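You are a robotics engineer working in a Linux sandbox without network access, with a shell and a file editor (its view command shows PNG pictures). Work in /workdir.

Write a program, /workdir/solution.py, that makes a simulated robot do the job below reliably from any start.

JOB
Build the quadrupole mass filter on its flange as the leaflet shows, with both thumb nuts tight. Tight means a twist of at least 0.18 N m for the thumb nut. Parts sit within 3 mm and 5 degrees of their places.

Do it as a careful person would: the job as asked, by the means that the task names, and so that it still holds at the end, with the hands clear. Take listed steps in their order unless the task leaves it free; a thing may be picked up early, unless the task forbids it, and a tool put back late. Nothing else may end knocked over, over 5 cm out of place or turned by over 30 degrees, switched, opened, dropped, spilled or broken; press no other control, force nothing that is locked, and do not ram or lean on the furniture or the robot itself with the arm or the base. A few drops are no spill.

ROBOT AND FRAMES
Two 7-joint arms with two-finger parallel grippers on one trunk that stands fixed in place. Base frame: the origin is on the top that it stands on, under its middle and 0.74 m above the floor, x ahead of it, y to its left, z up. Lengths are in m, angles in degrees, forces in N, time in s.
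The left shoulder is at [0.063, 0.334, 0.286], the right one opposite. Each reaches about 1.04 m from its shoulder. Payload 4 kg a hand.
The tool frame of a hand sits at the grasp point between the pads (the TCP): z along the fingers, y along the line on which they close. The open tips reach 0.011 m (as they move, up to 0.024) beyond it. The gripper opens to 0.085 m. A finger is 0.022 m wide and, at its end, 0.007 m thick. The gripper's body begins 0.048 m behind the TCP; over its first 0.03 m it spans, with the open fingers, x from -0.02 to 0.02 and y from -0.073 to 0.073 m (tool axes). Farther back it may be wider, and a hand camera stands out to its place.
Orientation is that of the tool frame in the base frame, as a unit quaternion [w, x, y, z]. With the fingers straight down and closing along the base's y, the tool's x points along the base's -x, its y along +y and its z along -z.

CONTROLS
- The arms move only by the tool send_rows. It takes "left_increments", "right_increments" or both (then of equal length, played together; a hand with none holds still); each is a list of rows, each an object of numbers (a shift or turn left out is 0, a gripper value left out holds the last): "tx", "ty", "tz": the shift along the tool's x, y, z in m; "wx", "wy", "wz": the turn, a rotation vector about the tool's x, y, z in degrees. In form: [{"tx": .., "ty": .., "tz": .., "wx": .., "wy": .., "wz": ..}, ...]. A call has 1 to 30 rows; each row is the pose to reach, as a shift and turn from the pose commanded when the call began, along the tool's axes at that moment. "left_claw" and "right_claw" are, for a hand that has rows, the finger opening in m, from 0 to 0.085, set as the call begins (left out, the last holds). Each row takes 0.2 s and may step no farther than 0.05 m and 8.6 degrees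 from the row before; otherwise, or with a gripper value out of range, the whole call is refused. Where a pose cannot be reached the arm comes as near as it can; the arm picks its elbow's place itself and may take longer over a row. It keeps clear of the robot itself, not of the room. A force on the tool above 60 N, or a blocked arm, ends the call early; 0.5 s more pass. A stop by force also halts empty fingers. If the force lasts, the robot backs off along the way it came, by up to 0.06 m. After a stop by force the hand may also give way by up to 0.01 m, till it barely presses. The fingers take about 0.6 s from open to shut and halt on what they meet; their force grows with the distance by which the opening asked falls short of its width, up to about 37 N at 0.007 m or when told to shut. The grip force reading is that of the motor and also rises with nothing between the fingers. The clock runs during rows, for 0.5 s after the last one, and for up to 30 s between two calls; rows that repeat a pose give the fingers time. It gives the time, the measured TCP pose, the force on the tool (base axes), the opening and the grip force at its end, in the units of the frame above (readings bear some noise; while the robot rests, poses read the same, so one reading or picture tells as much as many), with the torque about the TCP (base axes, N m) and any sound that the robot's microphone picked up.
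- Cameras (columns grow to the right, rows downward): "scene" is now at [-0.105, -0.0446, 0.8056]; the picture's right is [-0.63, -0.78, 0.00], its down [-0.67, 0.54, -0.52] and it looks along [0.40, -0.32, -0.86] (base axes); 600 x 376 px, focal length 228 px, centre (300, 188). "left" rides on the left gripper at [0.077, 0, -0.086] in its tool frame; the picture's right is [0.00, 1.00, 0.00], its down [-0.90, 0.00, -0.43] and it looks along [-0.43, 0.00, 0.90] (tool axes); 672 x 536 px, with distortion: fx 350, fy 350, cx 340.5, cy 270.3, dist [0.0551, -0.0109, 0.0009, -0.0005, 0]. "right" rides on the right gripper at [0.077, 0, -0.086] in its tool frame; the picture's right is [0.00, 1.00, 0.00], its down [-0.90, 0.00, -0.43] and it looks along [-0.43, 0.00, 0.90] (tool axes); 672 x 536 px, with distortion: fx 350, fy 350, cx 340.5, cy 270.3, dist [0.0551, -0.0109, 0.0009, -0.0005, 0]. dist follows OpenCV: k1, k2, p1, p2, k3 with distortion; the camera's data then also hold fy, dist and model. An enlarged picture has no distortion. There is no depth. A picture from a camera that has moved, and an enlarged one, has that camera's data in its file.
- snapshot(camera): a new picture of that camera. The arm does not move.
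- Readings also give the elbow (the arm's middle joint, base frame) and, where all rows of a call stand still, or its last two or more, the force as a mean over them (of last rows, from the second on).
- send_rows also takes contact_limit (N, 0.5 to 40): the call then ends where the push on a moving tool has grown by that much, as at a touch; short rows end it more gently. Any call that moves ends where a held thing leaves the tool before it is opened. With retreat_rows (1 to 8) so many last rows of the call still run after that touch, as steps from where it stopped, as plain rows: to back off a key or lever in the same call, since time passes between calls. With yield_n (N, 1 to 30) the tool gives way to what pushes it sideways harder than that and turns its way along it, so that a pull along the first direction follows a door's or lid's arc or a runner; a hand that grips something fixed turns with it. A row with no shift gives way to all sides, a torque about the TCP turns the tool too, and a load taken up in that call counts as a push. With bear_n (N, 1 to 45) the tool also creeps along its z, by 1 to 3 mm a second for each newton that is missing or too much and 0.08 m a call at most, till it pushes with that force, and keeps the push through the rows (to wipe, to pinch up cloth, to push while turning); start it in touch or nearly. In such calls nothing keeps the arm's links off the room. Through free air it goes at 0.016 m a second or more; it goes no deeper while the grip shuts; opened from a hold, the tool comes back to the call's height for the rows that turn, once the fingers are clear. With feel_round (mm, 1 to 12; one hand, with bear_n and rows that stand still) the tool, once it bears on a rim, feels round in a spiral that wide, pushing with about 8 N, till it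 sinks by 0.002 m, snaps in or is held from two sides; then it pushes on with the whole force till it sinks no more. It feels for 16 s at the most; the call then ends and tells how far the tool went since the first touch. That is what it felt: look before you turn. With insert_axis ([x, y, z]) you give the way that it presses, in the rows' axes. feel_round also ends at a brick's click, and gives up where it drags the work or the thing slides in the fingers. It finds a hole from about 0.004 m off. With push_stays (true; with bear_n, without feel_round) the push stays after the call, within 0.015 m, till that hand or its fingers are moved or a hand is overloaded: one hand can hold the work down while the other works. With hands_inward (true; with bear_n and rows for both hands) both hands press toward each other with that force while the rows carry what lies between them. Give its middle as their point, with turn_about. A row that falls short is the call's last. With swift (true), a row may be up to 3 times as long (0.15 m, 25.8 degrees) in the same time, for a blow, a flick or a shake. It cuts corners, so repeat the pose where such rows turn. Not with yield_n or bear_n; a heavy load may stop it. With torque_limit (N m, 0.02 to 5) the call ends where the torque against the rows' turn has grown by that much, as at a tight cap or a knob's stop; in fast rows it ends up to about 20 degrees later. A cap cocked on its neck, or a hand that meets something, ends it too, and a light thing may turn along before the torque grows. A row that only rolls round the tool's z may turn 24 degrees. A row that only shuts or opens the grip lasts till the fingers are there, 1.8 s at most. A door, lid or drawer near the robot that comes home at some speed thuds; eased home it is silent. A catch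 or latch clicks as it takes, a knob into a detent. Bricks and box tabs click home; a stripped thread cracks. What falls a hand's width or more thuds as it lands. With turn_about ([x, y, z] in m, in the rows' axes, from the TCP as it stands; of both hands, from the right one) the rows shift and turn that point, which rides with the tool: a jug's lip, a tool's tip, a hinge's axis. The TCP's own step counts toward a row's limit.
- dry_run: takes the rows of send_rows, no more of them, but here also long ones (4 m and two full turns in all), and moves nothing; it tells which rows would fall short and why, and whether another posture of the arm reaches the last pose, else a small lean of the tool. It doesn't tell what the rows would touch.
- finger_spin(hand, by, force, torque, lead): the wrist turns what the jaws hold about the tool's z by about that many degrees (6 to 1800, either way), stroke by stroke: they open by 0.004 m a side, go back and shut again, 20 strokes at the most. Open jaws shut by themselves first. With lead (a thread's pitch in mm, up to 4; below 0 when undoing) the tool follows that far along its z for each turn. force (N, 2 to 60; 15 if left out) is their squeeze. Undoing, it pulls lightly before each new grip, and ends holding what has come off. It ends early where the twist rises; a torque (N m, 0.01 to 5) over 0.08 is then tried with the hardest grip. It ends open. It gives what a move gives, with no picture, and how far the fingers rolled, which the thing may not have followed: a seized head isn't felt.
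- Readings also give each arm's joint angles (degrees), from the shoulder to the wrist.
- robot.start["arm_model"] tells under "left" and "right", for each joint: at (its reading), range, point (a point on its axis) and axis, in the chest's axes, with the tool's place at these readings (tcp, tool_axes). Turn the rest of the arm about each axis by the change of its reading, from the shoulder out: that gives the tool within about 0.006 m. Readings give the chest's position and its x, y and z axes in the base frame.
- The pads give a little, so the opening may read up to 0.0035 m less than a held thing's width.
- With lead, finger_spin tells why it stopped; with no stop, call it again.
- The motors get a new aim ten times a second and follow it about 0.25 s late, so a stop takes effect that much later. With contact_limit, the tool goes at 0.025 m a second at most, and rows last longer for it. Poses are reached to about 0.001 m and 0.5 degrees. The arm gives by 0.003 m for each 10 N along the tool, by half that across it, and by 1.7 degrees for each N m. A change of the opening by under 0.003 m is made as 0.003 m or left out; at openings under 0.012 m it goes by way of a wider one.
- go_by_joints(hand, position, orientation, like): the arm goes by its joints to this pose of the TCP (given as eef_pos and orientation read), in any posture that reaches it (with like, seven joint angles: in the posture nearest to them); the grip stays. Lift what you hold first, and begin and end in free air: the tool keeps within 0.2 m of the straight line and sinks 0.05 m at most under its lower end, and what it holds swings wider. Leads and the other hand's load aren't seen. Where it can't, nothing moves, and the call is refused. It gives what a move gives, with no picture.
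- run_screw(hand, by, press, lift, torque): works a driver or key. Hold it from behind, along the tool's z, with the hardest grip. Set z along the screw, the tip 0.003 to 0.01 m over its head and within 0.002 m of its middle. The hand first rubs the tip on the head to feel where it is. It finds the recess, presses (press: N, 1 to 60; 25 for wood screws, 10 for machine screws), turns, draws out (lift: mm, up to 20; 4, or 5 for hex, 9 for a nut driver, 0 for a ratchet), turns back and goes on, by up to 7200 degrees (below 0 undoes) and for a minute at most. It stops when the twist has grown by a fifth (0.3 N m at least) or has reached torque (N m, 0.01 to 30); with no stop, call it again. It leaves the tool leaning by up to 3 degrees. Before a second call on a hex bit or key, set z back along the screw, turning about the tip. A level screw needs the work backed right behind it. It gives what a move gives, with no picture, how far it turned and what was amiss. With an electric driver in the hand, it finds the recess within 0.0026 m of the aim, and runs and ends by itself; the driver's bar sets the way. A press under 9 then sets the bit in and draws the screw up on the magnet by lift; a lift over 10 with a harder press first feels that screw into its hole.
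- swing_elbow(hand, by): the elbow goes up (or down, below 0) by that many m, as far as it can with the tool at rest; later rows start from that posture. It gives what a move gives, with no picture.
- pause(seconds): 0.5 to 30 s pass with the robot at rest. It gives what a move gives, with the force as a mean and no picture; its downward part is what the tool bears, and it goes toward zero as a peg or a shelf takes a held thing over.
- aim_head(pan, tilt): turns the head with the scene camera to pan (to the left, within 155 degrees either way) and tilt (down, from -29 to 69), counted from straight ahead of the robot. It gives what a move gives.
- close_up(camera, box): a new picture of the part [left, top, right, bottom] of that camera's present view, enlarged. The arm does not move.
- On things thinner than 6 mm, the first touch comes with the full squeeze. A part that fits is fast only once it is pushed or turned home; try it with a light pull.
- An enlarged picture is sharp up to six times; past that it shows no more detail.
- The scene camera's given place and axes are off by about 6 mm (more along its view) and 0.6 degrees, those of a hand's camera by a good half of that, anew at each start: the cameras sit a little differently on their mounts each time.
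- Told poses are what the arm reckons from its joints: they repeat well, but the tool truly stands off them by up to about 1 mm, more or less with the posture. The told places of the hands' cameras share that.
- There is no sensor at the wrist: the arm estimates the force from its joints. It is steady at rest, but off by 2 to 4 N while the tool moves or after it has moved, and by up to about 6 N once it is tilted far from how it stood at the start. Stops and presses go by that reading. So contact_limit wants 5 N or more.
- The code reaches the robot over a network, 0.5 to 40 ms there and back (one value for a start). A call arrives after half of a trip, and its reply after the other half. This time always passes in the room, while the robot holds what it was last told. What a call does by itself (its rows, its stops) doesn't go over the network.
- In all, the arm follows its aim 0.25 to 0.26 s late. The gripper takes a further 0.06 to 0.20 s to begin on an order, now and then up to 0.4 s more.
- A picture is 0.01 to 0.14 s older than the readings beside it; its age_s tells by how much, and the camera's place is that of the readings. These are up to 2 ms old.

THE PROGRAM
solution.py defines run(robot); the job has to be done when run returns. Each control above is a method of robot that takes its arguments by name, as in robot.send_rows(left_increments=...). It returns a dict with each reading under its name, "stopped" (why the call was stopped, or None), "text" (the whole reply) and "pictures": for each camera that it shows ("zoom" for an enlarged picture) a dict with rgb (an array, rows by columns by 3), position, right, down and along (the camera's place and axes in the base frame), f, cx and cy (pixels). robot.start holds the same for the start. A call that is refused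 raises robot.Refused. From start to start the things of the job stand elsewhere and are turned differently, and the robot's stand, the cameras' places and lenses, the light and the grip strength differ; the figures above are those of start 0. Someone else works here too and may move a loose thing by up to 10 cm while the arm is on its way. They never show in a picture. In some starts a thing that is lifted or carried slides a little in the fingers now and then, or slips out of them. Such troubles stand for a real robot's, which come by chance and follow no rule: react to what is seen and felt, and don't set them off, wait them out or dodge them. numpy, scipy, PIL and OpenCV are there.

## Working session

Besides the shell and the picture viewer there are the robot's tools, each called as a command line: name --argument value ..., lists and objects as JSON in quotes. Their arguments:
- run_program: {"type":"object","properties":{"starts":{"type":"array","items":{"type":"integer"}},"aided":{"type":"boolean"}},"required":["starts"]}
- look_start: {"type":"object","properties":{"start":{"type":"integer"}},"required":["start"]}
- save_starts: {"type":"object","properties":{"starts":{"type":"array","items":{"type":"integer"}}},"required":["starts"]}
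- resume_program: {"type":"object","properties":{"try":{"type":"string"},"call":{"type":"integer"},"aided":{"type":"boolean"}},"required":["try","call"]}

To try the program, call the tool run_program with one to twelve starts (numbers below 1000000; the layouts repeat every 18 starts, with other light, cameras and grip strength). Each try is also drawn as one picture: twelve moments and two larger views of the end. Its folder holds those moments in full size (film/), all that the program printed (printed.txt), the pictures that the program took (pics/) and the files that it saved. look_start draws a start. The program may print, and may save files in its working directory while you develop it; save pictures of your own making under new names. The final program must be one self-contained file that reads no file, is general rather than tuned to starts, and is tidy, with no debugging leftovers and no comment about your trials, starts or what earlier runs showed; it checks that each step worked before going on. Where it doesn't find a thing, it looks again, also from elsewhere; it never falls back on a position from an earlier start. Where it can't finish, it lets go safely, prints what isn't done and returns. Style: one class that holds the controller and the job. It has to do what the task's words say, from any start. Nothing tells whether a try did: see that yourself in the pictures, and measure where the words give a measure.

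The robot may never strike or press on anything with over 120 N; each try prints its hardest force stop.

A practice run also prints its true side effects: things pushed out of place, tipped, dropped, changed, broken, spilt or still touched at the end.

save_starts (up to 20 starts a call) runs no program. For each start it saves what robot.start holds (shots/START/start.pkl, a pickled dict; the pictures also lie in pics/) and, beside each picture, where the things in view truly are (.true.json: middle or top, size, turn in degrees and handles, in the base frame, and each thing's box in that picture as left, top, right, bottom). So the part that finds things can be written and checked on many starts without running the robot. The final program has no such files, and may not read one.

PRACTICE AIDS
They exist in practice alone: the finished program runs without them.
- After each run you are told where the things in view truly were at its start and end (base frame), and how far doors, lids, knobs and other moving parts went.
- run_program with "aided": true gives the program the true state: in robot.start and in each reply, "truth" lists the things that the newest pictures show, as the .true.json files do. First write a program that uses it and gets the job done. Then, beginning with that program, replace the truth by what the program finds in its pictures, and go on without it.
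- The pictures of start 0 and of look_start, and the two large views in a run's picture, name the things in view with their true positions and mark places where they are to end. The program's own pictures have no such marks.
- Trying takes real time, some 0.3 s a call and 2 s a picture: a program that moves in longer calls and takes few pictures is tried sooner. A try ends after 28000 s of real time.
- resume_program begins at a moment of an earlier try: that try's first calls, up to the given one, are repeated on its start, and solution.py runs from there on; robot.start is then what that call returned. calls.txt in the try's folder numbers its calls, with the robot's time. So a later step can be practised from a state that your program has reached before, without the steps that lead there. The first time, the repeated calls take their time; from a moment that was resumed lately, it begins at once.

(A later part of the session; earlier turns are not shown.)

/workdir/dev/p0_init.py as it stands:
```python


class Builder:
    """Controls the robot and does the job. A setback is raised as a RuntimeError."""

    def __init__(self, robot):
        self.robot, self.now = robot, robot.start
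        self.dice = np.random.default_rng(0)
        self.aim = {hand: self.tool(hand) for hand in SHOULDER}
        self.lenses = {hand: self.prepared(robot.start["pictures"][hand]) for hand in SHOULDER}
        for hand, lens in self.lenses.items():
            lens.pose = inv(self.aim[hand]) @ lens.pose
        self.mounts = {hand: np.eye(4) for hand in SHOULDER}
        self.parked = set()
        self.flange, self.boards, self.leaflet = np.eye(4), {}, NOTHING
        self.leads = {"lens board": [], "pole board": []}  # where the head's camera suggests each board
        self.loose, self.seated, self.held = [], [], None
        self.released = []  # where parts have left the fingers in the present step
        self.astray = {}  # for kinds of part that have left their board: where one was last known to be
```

```bash
cd /workdir; ls; ls dev runs | head -80; wc -l dev/p*.py; cat dev/build.sh
```

```text
dev
pics
runs
shots
solution.py
start0
view
dev:
build.sh
cal1.py
chaos.py
dump.sh
ed.py
geo1.py
he_left.npy
he_right.npy
layouts.py
lib.py
lib2.py
mont.py
mounts.pkl
o1.py
o2.py
o3.py
off.py
p0_head.py
p0_init.py
p1_vision.py
p2_motion.py
p3_look.py
p4_hand.py
p5_job.py
rect.py
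see.py
story.py
t.py
tab.py
tail.py
x0.py
x1.py

runs:
002_start14
003_start0
004_start0
005_start13
006_start4
007_start4
008_start16
009_start16
010_start16
011_start16
012_start16
013_start16
014_start16
015_start16
018_start10
018_start11
018_start13
018_start14
018_start17
018_start6
019_start4
020_start0
020_start1
020_start13
020_start16
020_start5
020_start6
021_start10
021_start11
021_start12
021_start14
021_start15
021_start17
021_start2
021_start3
021_start4
021_start7
021_start8
021_start9
022_start0
022_start10
022_start14
022_start3
022_start6
022_start8
  278 dev/p0_head.py
   20 dev/p0_init.py
  212 dev/p1_vision.py
  151 dev/p2_motion.py
  306 dev/p3_look.py
  232 dev/p4_hand.py
  147 dev/p5_job.py
 1346 total
#!/bin/sh
cd /workdir
cat dev/p0_head.py dev/p0_init.py dev/p1_*.py dev/p2_*.py dev/p3_*.py dev/p4_*.py dev/p5_*.py > solution.py
[ "$1" = final ] || cat dev/tail.py >> solution.py
[ -n "$2" ] && cat "$2" >> solution.py
python3 -m py_compile solution.py && wc -l solution.py; rm -rf __pycache__
```

```bash
cd /workdir; cat dev/p0_head.py dev/p0_init.py dev/p1_vision.py
```

```text
"""Builds the quadrupole mass filter on its flange, as its leaflet shows.

Every thing is found by fitting a model of its edges to the pictures. Poses are 4 x 4 matrices in the
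base frame. A thing's own frame lies in the middle of its underside, z up, x along its length.
"""
from contextlib import suppress
from heapq import heappop, heappush
from itertools import count, product
from types import SimpleNamespace

import cv2
import numpy as np
from numpy.linalg import inv, norm
from scipy.linalg import block_diag
from scipy.optimize import least_squares
from scipy.spatial.transform import Rotation

MM = 0.001
UP = np.array([0.0, 0.0, 1.0])
SHOULDER = {"left": np.array([0.063, 0.334, 0.286]), "right": np.array([0.063, -0.334, 0.286])}
OTHER = {"left": "right", "right": "left"}
UPPER_ARM, FOREARM, HAND_LENGTH = 0.421, 0.314, 0.310


def turn(axis, degrees):
    return Rotation.from_euler(axis, degrees, degrees=True).as_matrix()


def rotation(vector):
    return Rotation.from_rotvec(vector).as_matrix()


def rotation_vector(axes):
    return Rotation.from_matrix(axes).as_rotvec()


def frame(place=(0, 0, 0), axes=np.eye(3)):
    pose = np.eye(4)
    pose[:3, :3], pose[:3, 3] = axes, place
    return pose


def shifted(pose, by):
    return frame(pose[:3, 3] + by, pose[:3, :3])


def carry(pose, points):
    return np.asarray(points) @ pose[:3, :3].T + pose[:3, 3]


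def distance(a, b):
    return norm(a[:3, 3] - b[:3, 3])


def alike(a, b, within):
    """Whether two poses lie so near each other, and are turned by less than 4 degrees."""
    return distance(a, b) < within and norm(rotation_vector(a[:3, :3].T @ b[:3, :3])) < np.radians(4)


def unit(vectors):
    return vectors / np.maximum(norm(vectors, axis=-1, keepdims=True), 1e-12)


def azimuth(vector):
    return np.degrees(np.arctan2(vector[1], vector[0]))


def angle(a, b):
    return np.degrees(np.arccos(np.clip(unit(a) @ unit(b), -1, 1)))


def wrap(degrees):
    return (degrees + 180) % 360 - 180


def swing(a, b):
    """The shortest turn from one direction to another, as a rotation vector."""
    return unit(np.cross(a, b)) * np.radians(angle(a, b))


def down(yaw, lean=0):
    """Tool axes with the fingers down and the wrist leaning toward the yaw."""
    return turn("z", yaw) @ turn("y", lean) @ np.diag([-1.0, 1.0, -1.0])


def fingertip(opening):
    """How far the fingers reach beyond the TCP."""
    return np.sqrt(0.05715 ** 2 - (opening / 2 - 0.0052) ** 2) - 0.0328


# An edge model has one row for each sample, in mm: point, direction, the normals of the two faces
# that meet there, and the radius by which the edge is rounded.
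def samples(points, direction, face_a, face_b, radius=0.0):
    columns = [np.broadcast_to(np.asarray(c, float), np.shape(points)) for c in (points, direction, face_a, face_b)]
    return np.column_stack(columns + [np.full(len(points), radius)])


def circle(radius, z, x=0, y=0, up=1, outer=False, rounding=0.0):
    a = np.linspace(0, 2 * np.pi, int(np.clip(4 * radius, 14, 64)), endpoint=False)
    out = np.column_stack([np.cos(a), np.sin(a), 0 * a])
    return samples(out * radius + (x, y, z), np.cross(UP, out), up * UP, out if outer else up * UP, rounding)


def line(a, b, face_a, face_b, radius=0.0):
    a, b = np.array(a, float), np.array(b, float)
    number = int(np.clip(norm(b - a) / 2.5, 2, 28))
    return samples(a + np.outer((np.arange(number) + 0.5) / number, b - a), unit(b - a), face_a, face_b, radius)


def shaft(radius, low, high, x=0):
    return np.vstack([line((x, 0, low), (x, 0, high), 0, 0, side * radius) for side in (-1, 1)])


def block(length, width, low, high, x=0, y=0):
    rows = []
    for sign, (z, up) in product((-1, 1), ((low, -UP), (high, UP))):
        across, along = y + sign * width / 2, x + sign * length / 2
        rows.append(line((x - length / 2, across, z), (x + length / 2, across, z), up, (0, sign, 0)))
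        rows.append(line((along, y - width / 2, z), (along, y + width / 2, z), up, (sign, 0, 0)))
    return np.vstack(rows)


def plate(height, centre_face=None, rod_faces=()):
    rows = [block(92, 40, 0, height), circle(2.5, 0, up=-1)]
    rows.append(circle(2.5, height) if centre_face is None else centre_face)
    for up in (-1, 1):
        rows += [circle(3.6, height * (up > 0), x, up=up) for x in (-34, 34)]
        rows += [circle(6.35, height * (up > 0), x, y, up) for x, y in product((-8, 8), repeat=2) if up in rod_faces]
    return np.vstack(rows)


def tube(height):
    ends = [circle(r, height * (up > 0), up=up) for up in (-1, 1) for r in (4.0, 6.6)]
    rims = [circle(6.6, z, up=up, outer=True, rounding=0.4) for z, up in ((0.4, -1), (height - 0.4, 1))]
    return np.vstack(ends + rims + [shaft(7, 1, height - 1)])


BOLT_HOLES = [(52 * np.cos(a), 52 * np.sin(a)) for a in np.radians(np.arange(22.5, 360, 45))]
PANEL = [(-210, -96, 0), (210, -96, 0), (210, 57, 265), (-210, 57, 265)]
EDGES = {
    "flange": np.vstack([circle(3.15, 16, x, y) for x, y in BOLT_HOLES] + [circle(59, 16)]),
    "studs": np.vstack([shaft(3, 30, 150, x) for x in (-34, 34)] + [circle(2, 153, x) for x in (-34, 34)]),
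    "leaflet": np.vstack([line(a, b, UP, UP) for a, b in zip(PANEL, PANEL[1:] + PANEL[:1])]),
    "pole board": np.vstack([block(184, 152, 0, 8), block(160, 24, 8, 38, y=56)]),
    "lens board": np.vstack([block(224, 140, 0, 8)] + [block(6, 34, 8, 16, x) for x in (-82, -38, 38, 82)]),
    "entrance lens": plate(3),
    "white collar": plate(16, rod_faces=(1,)),
    "pink collar": plate(12, rod_faces=(-1, 1)),
    "exit lens": plate(3, np.vstack([circle(8, 7, outer=True), circle(4, 7)])),
    "sleeve": tube(64),
    "spacer": tube(15),
    "rod": np.vstack([shaft(6, 3, 97), circle(4, 0, up=-1), circle(4, 100),
                      circle(6, 2.4, up=-1, outer=True, rounding=0.01), circle(6, 97.6, outer=True, rounding=0.01)]),
    "nut": np.vstack([circle(12.4, 15, up=-1, outer=True), circle(12.8, 14.2, outer=True, rounding=0.01),
                      circle(12.8, 5, up=-1, outer=True), circle(3.85, 15), circle(3.85, 0, up=-1), shaft(12.8, 5, 14)]),
}
FLANGE = np.vstack([EDGES["flange"], EDGES["studs"]])


# A solid is a box whose upright edges may be rounded: middle, axes, half sizes and that radius.
def solid(low, high, length=0, width=0, radius=0, x=0, y=0):
    sizes = np.array([length / 2, width / 2, (high - low) / 2, radius])
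    return np.r_[x * MM, y * MM, (low + high) / 2 * MM, np.eye(3).ravel(), sizes * MM]


def placed(solids, pose):
    solids = np.reshape(solids, (-1, 16))
    axes = solids[:, 3:12].reshape(-1, 3, 3) @ pose[:3, :3].T
    return np.column_stack([carry(pose, solids[:, :3]), axes.reshape(-1, 9), solids[:, 12:]])


def box_sizes(solids):
    return solids[..., 12:15] + solids[..., 15:] * (1, 1, 0)


def corners(one):
    return one[:3] + (np.array(list(product((-1, 1), repeat=3))) * box_sizes(one)) @ one[3:12].reshape(3, 3)


def flipped(kind, pose):
    return pose @ frame(PARTS[kind].height * UP, turn("x", 180))


def middle_of(kind, pose):
    return carry(pose, PARTS[kind].height / 2 * UP)


def outline(kind, pose):
    return np.vstack([corners(one) for one in placed(SOLIDS[kind], pose)])


def gaps(poses, own, others):
    """For each pose, how near the solids that ride on it come to each of the others; up to 30 mm."""
    moved = np.array([placed(own, pose) for pose in poses])
    apart = others[:, :3] - moved[:, :, None, :3]
    sizes = norm(box_sizes(own), axis=1)[:, None] + norm(box_sizes(others), axis=1)
    result = np.full(apart.shape[:3], 30 * MM)
    near = np.nonzero(norm(apart, axis=3) - sizes < 30 * MM)
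    a, b, apart = moved[near[:2]], others[near[2]], apart[near][:, :, None]
    axes_a, axes_b = a[:, 3:12].reshape(-1, 3, 3), b[:, 3:12].reshape(-1, 3, 3)
    nearest = np.clip((axes_a @ apart)[..., 0], -box_sizes(a), box_sizes(a))
    radial = (apart[..., 0] - np.einsum("ki,kij->kj", nearest, axes_a))[:, None]
    radial = radial @ axes_b[:, :2].transpose(0, 2, 1) @ axes_b[:, :2]
    crossed = np.cross(axes_a[:, :, None], axes_b[:, None]).reshape(-1, 9, 3)
    ways = unit(np.hstack([axes_a, axes_b, crossed, radial]) + 1e-9)
    gap = np.abs(ways @ apart)[..., 0]
    for one, axes in ((a, axes_a), (b, axes_b)):
        local = np.abs(ways @ axes.transpose(0, 2, 1))
        gap -= (local @ one[:, 12:15, None])[..., 0] + norm(local[..., :2], axis=2) * one[:, 15:]
    result[near] = np.minimum(gap.max(1), 30 * MM)
    return result.min(1)


def hand_solids(width, opening):
    """The space that a hand takes while its fingers move between two openings; the fingers come first."""
    tip, inner, outer = fingertip(width) / MM, width / 2 / MM, opening / 2 / MM
    links = ((tip - 38, tip, 22, 7.5), (tip - 55, tip - 20, 28, 20), (-80, tip - 38, 40, 32))
    fingers = [solid(low, high, length, outer + thick - inner, y=side * (outer + thick + inner) / 2)
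               for (low, high, length, thick), side in product(links, (-1, 1))]
    return np.array(fingers + [solid(-80, -48, 40, 80), solid(-350, -80, radius=46), solid(-130, -80, 80, 50, x=62)])


NOTHING = np.zeros((0, 16))
TABLE = solid(-100, 0, 4000, 4000)
SOLIDS = {
    "flange": [solid(0, 16, radius=59)] + [solid(16, high, radius=radius, x=x)
                                           for x in (-34, 34) for high, radius in ((24, 7), (153, 3))],
    "leaflet": placed(solid(0, 320, 440, 30), frame((0, -0.09, 0), turn("x", -30))),
    "pole board": [solid(0, 8, 184, 152), solid(8, 38, 160, 24, y=56)] + [solid(8, 20, radius=3, x=x)
                                                                          for x in (-66, -22, 22, 66)],
    "lens board": [solid(0, 8, 224, 140)] + [solid(8, 16, 6, 124, x=x) for x in (-82, -38, 38, 82)],
    "entrance lens": [solid(0, 3, 92, 40)],
    "white collar": [solid(0, 16, 92, 40)],
    "pink collar": [solid(0, 12, 92, 40)],
    "exit lens": [solid(0, 3, 92, 40), solid(3, 7, radius=8)],
    "sleeve": [solid(0, 64, radius=7)],
    "spacer": [solid(0, 15, radius=7)],
    "rod": [solid(0, 100, radius=6)],
    "nut": [solid(0, 15, radius=12.8)],
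}


def part(board, height, width, either_way, depths, red_green, red_blue, brightness=(0, 9)):
    """A part's measures, how deep the fingers may take it, and the ranges of its colour's log ratios."""
    return SimpleNamespace(board=board, height=height * MM, width=width * MM, depths=np.array(depths) * MM,
                           round=width < 40, either_way=either_way, colour=np.array([red_green, red_blue, brightness]))


PARTS = {
    "entrance lens": part("lens board", 3, 40, True, (7, 4.5, 2.3, 0), (-0.12, 0.1), (-0.35, 0.22)),
    "white collar": part("lens board", 16, 40, False, (11, 8, 5), (-0.1, 0.09), (-0.2, 0.22), (0.85, 9)),
    "pink collar": part("lens board", 12, 40, True, (10, 7, 4.5), (0.08, 0.4), (0.03, 0.5)),
    "exit lens": part("lens board", 3, 40, False, (7, 4.5, 2.3, 0), (-0.05, 0.5), (0.45, 3)),
    "sleeve": part("pole board", 64, 14, True, (14, 20, 28), (-0.15, 0.09), (-0.35, 0.2)),
    "spacer": part("pole board", 15, 14, True, (11, 8), (0.02, 0.26), (0.18, 0.65)),
    "rod": part("pole board", 100, 12, True, (9, 13, 32, 44), (-0.05, 0.5), (0.6, 3)),
    "nut": part("pole board", 15, 25, False, (10, 7.5), (-0.25, 0.2), (-0.4, 0.25), (0, 0.7)),
}


def step(kind, x, y, z, latest, entry=153):
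    """Where a part sits on the flange, the height from which it may be let go, and where it first meets a guide."""
    return SimpleNamespace(kind=kind, seat=np.array([x, y, z]) * MM, latest=latest * MM, entry=entry * MM)


STEPS = [
    step("entrance lens", 0, 0, 24, 100),
    step("white collar", 0, 0, 27, 100),
    *(step("sleeve", x, 0, 43, 110) for x in (-34, 34)),
    step("pink collar", 0, 0, 107, 126),
    *(step("rod", x, y, 31, 98, entry=119) for x, y in ((-8, 8), (8, -8), (8, 8), (-8, -8))),
    *(step("spacer", x, 0, 119, 129) for x in (-34, 34)),
    step("exit lens", 0, 0, 134, 146),
    *(step("nut", x, 0, 137, 143) for x in (-34, 34)),
]
STUD_STEP = 135 * MM  # below it the studs are a little thicker
THREAD_START = 143.3 * MM  # a nut slides down to here before it has to be turned
TIGHT = 0.18  # N m


class Builder:
    """Controls the robot and does the job. A setback is raised as a RuntimeError."""

    def __init__(self, robot):
        self.robot, self.now = robot, robot.start
        self.dice = np.random.default_rng(0)
        self.aim = {hand: self.tool(hand) for hand in SHOULDER}
        self.lenses = {hand: self.prepared(robot.start["pictures"][hand]) for hand in SHOULDER}
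        for hand, lens in self.lenses.items():
            lens.pose = inv(self.aim[hand]) @ lens.pose
        self.mounts = {hand: np.eye(4) for hand in SHOULDER}
        self.parked = set()
        self.flange, self.boards, self.leaflet = np.eye(4), {}, NOTHING
        self.leads = {"lens board": [], "pole board": []}  # where the head's camera suggests each board
        self.loose, self.seated, self.held = [], [], None
        self.released = []  # where parts have left the fingers in the present step
        self.astray = {}  # for kinds of part that have left their board: where one was last known to be

    # ---- Finding things in pictures ----

    @staticmethod
    def project(picture, points):
        local = (points - picture.pose[:3, 3]) @ picture.pose[:3, :3]
        return local[..., :2] / np.maximum(local[..., 2:], 0.01) * picture.f + picture.centre

    @staticmethod
    def visible_edges(edges, pose, eye):
        """The points and directions of those edges of a thing that face the eye."""
        points, along, face_a, face_b = edges[:, 0:3] * MM, edges[:, 3:6], edges[:, 6:9], edges[:, 9:12]
        radius = edges[:, 12:] * MM
        sight = carry(inv(pose), eye) - points
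        front_a, front_b = np.sum(face_a * sight, 1) >= 0, np.sum(face_b * sight, 1) > 0
        side = unit(np.cross(along, sight))
        side[np.sum(side * (face_a + face_b), 1) < 0] *= -1
        shown = np.where(radius[:, 0] == 0, front_a | front_b, front_a ^ front_b)
        return carry(pose, (points + radius * side)[shown]), along[shown] @ pose[:3, :3].T

    @staticmethod
    def in_sight(points, eye, solids):
        """Which points no solid hides from the eye."""
        axes, sizes = solids[:, 3:12].reshape(-1, 3, 3), box_sizes(solids)[:, None] - 0.3 * MM
        begin = (points - solids[:, None, :3]) @ axes.transpose(0, 2, 1)
        way = (eye - points) @ axes.transpose(0, 2, 1) + 1e-12
        enter, leave = np.sort([(-sizes - begin) / way, (sizes - begin) / way], axis=0)
        return ~np.any(np.maximum(enter.max(2), 0.003) < np.minimum(leave.min(2), 1), axis=0)

    def uncovered(self, edges, pose, picture, solids):
        return edges[self.in_sight(carry(pose, edges[:, :3] * MM), picture.pose[:3, 3], solids)]

    @staticmethod
    def edge_field(image):
        """For each pixel the edge's direction, at its double angle, with a length of up to 1 for its strength."""
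        smooth = cv2.GaussianBlur(image, (0, 0), 1.0)
        gx, gy = cv2.Sobel(smooth, -1, 1, 0, scale=1 / 8), cv2.Sobel(smooth, -1, 0, 1, scale=1 / 8)
        field = np.dstack([np.mean(gx * gx - gy * gy, 2), np.mean(2 * gx * gy, 2)])
        strength = norm(field, axis=2, keepdims=True)
        return field / (strength + 0.02 * np.sqrt(strength) + 1e-5)

    @staticmethod
    def double_angle(directions):
        x, y = np.moveaxis(unit(directions), -1, 0)
        return np.stack([y * y - x * x, -2 * x * y], axis=-1)

    def top_view(self, pictures, middle, reach, pixel):
        """The edge field of the level plane through a point, as seen from straight above."""
        steps = np.arange(-int(reach / pixel), int(reach / pixel) + 1) * pixel
        places = np.dstack(np.meshgrid(steps, steps, 0.0)) + middle
        field, weight = np.zeros(places.shape[:2] + (2,), np.float32), np.zeros(places.shape[:2])
        for picture in pictures:
            at = self.project(picture, places).astype(np.float32)
            blur = 0.4 * pixel * picture.f / norm(picture.pose[:3, 3] - middle)
            flat = cv2.remap(cv2.GaussianBlur(picture.log, (0, 0), blur), at, None, cv2.INTER_LINEAR,
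                             borderMode=cv2.BORDER_REPLICATE)
            margin = cv2.remap(picture.margin, at, None, cv2.INTER_NEAREST)
            better = margin > np.maximum(weight, 3)
            field[better], weight[better] = self.edge_field(flat)[better], margin[better]
        return field, places

    def search(self, pictures, edges, rest, level, middle, reach, pixel, yaws, most):
        """The likeliest poses of a thing that rests as given, by those of its edges that lie near a level."""
        field, places = self.top_view(pictures, np.r_[middle[:2], level], reach, pixel)
        best, best_yaw = np.zeros(field.shape[:2]), np.zeros(field.shape[:2])
        for yaw in yaws:
            points, along = self.visible_edges(edges, frame(axes=turn("z", yaw)) @ rest, 10 * UP)
            near = np.abs(points[:, 2] - level) < 4.5 * MM
            cells = np.round(points[near, :2] / pixel).astype(int)
            half = np.abs(cells).max()
            kernel = np.zeros((2 * half + 1, 2 * half + 1, 2), np.float32)
            np.add.at(kernel, (cells[:, 1] + half, cells[:, 0] + half), self.double_angle(along[near, :2]) / near.sum())
            score = sum(cv2.filter2D(field[..., i], -1, kernel[..., i], borderType=cv2.BORDER_CONSTANT) for i in (0, 1))
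            best_yaw[score > best] = yaw
            best = np.maximum(best, score)
        peaks = np.argwhere((best == cv2.dilate(best, np.ones((7, 7)))) & (best > 0.15))
        peaks = sorted(map(tuple, peaks), key=lambda p: -best[p])[:most]
        return [frame(places[p] * (1, 1, 0), turn("z", best_yaw[p])) @ rest for p in peaks]

    @staticmethod
    def nudged(pose, pivot, by):
        """The pose after a shift and a turn about the pivot."""
        turned = rotation(by[3:])
        return frame(pivot + by[:3] + turned @ (pose[:3, 3] - pivot), turned @ pose[:3, :3])

    def agreement(self, picture, points, wanted, shrink=1):
        """How well the edges of a picture, shrunk by a factor, run as wanted at each set of points."""
        if shrink not in picture.fields:
            small = cv2.resize(picture.log, None, fx=1 / shrink, fy=1 / shrink, interpolation=cv2.INTER_AREA)
            picture.fields[shrink] = np.pad(self.edge_field(small), ((1, 1), (1, 1), (0, 0)))
        field, at = picture.fields[shrink], ((self.project(picture, points) + 0.5) / shrink + 1).astype(int)
        found = field[at[..., 1].clip(0, field.shape[0] - 1), at[..., 0].clip(0, field.shape[1] - 1)]
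        return np.sum(found * wanted, 2).mean(1)

    def rough_fits(self, picture, edges, pose, pivot, spread):
        """A few nudges within the spread that lay the model roughly on the picture's edges."""
        points, along = self.visible_edges(edges, pose, picture.pose[:3, 3])
        if len(points) < 12:
            return []
        points, along = points[::len(points) // 120 + 1], along[::len(points) // 120 + 1]
        wanted = self.double_angle(self.project(picture, points + along * MM) - self.project(picture, points))
        pixel = norm(pivot - picture.pose[:3, 3]) / picture.f
        nudges, width = np.zeros((1, 6)), 1.0
        for grain, keep in ((1.0 * MM, 24), (0.6 * MM, 12), (0.35 * MM, 4)):
            shrink = int(max(1, round(grain / pixel)))
            for _ in range(2):
                fresh = nudges[self.dice.integers(len(nudges), size=900)] + width * self.dice.normal(size=(900, 6))
                nudges = np.vstack([nudges, fresh])
                moves = nudges @ spread.T
                moved = (points - pivot) @ rotation(-moves[:, 3:]) + pivot + moves[:, None, :3]
                score = self.agreement(picture, moved, wanted, shrink) - 0.004 * np.sum(nudges ** 2, 1)
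                nudges, width = nudges[np.argsort(-score)[:keep]], width * 0.6
        return nudges

    def edge_offsets(self, picture, edges, pose, reach):
        """For the model's points in view: how far off the nearest clear edge lies, and in which direction."""
        points, along = self.visible_edges(edges, pose, picture.pose[:3, 3])
        at = self.project(picture, points)
        inside = cv2.remap(picture.margin, at[None].astype(np.float32), None, cv2.INTER_NEAREST)[0] > 3
        if inside.sum() < 12:
            return None
        points, along, at = points[inside], along[inside], at[inside]
        tangent = unit(self.project(picture, points + along * MM) - at)
        normal = tangent[:, ::-1] * (1, -1)
        pixel = ((points - picture.pose[:3, 3]) @ picture.pose[:3, 2]) / picture.f
        span = max(reach / pixel.mean(), 1.2)
        steps = np.arange(-int(4 * span) - 1, int(4 * span) + 2) / 2
        probes = (at[:, None] + normal[:, None] * steps[:, None]).astype(np.float32)
        gx, gy = (cv2.remap(g, probes, None, cv2.INTER_LINEAR) for g in picture.gradient)
        across, aslant = (norm(gx * d[:, None, :1] + gy * d[:, None, 1:], axis=2) for d in (normal, tangent))
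        before, here, after = across[:, :-2], across[:, 1:-1], across[:, 2:]
        peak = (here >= before) & (here > after) & (here > 2 * aslant[:, 1:-1]) & (here > picture.grain)
        merit = peak * here / (here + 3 * picture.grain) * np.exp(-0.5 * (steps[1:-1] / span) ** 2)
        pick = np.arange(len(at)), merit.argmax(1)
        bend = np.maximum(2 * here[pick] - before[pick] - after[pick], 1e-9)
        offset = (steps[1:-1][pick[1]] + 0.25 * (after[pick] - before[pick]) / bend) * pixel
        sideways = np.cross(along, unit(points - picture.pose[:3, 3]))
        sideways *= np.sign(np.sum((sideways @ picture.pose[:3, :2]) * normal, 1))[:, None]
        return SimpleNamespace(points=points, sideways=unit(sideways), length=norm(sideways, axis=1), offset=offset,
                               merit=merit[pick], pixel=pixel.mean(), share=inside.mean())

    def fit(self, picture, edges, pose, shift, twist, axes=(np.eye(3), np.eye(3)), pivot=None):
        """Fits a model near a pose that may be off by so many mm and degrees along the given axes.

        Gives the pose; as support, the share of the model's edges that the picture shows there; and as evidence,
        how far those that show outweigh those that do not.
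        """
        best = SimpleNamespace(pose=pose, support=0.0, merit=-1.0, evidence=0.0)
        if len(edges) < 20:
            return best
        pivot = carry(pose, edges[:, :3].mean(0) * MM) if pivot is None else pivot
        spread = block_diag(*axes) * np.r_[np.multiply(shift, MM), np.radians(twist)]
        for nudge in self.rough_fits(picture, edges, pose, pivot, spread):
            for reach in np.array([0.9, 0.6, 0.45, 0.3, 0.2, 0.2, 0.2]) * MM:
                by = spread @ nudge
                fitted = self.nudged(pose, pivot, by)
                seen = self.edge_offsets(picture, edges, fitted, reach)
                if seen is None:
                    break
                scale = max(reach / 2, 0.6 * seen.pixel)
                weight = (seen.merit > 0) / (1 + (seen.offset / scale) ** 2) / (3 * scale) ** 2
                slope = np.hstack([seen.sideways, np.cross(seen.points - pivot - by[:3], seen.sideways)]) @ spread
                nudge = nudge + np.linalg.solve(slope.T * weight @ slope + np.eye(6),
                                                slope.T * weight @ seen.offset - nudge)
            else:
                met = (seen.merit > 0) * np.exp(-0.5 * (seen.offset / (1.5 * scale)) ** 2)
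                support = met.mean() * min(1.0, seen.share / 0.7)
                merit = support + 0.3 * np.mean(met * seen.merit) - 0.004 * nudge @ nudge
                if merit > best.merit:
                    best = SimpleNamespace(pose=self.nudged(pose, pivot, spread @ nudge), support=support, merit=merit,
                                           evidence=(met - 0.35) @ seen.length)
        return best

    @staticmethod
    def with_edges(picture, log):
        """The picture with the edges of an image of its log brightness."""
        smooth = cv2.GaussianBlur(log, (0, 0), 1.0)
        gradient = [cv2.Sobel(smooth, -1, *order, scale=1 / 8) for order in ((1, 0), (0, 1))]
        grain = max(0.004, 2.5 * float(np.median(norm(gradient[0], axis=2))))
        return SimpleNamespace(**{**vars(picture), "log": log, "gradient": gradient, "grain": grain, "fields": {}})

    def prepared(self, shot, mount=np.eye(4), hidden=()):
        """A picture with what the fits need; hidden lists the solids that block its view."""
        axes = Rotation.from_matrix(np.column_stack([shot["right"], shot["down"], shot["along"]])).as_matrix()
        picture = SimpleNamespace(rgb=shot["rgb"], f=shot["f"], centre=np.array([shot["cx"], shot["cy"]]) - 0.5,
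                                  pose=frame(shot["position"], axes) @ mount, white=np.percentile(shot["rgb"], 70))
        clear = np.pad(np.ones(np.subtract(picture.rgb.shape[:2], 2), np.uint8), 1)
        for one in hidden:
            cv2.fillConvexPoly(clear, cv2.convexHull(self.project(picture, corners(one)).astype(np.int32)), 0)
        picture.margin = cv2.distanceTransform(clear, cv2.DIST_L2, 3)
        return self.with_edges(picture, np.log(np.asarray(picture.rgb, np.float32) + 30))

    def golden(self, picture):
        """The picture with only the outlines of what is golden, without gleams and shadows."""
        gold = cv2.GaussianBlur(picture.log[..., 0] - picture.log[..., 2], (0, 0), 0.7)
        gold = np.clip(gold - np.percentile(gold, 60), 0.06, 0.4)
        gleam = int(4 * MM * picture.f / picture.pose[2, 3]) | 1
        return self.with_edges(picture, np.dstack([cv2.morphologyEx(gold, cv2.MORPH_CLOSE, np.ones((gleam, gleam)))] * 3))

    @staticmethod
    def solve_mount(sightings, flange):
        """The camera's true place on its mount, and the flange's pose, from several views of the flange."""
        def poses(x):
            return frame(x[:3], rotation(x[3:6])), frame(flange[:3, 3] + x[6:9], rotation(x[9:]) @ flange[:3, :3])

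        def misfit(x):
            mount, pose = poses(x)
            errors = [inv(pose) @ camera @ mount @ seen for camera, seen in sightings]
            rows = [np.r_[e[:3, 3] / (0.3 * MM), rotation_vector(e[:3, :3]) / 0.0007] for e in errors]
            return np.concatenate(rows + [x[:3] / (5 * MM), x[3:6] / 0.01, [pose[2, 3] / MM], x[9:11] / 0.002])

        solved = least_squares(misfit, np.zeros(12), x_scale=MM, loss="soft_l1", f_scale=2)
        return *poses(solved.x), np.abs(solved.fun[:6 * len(sightings)]).max()
```

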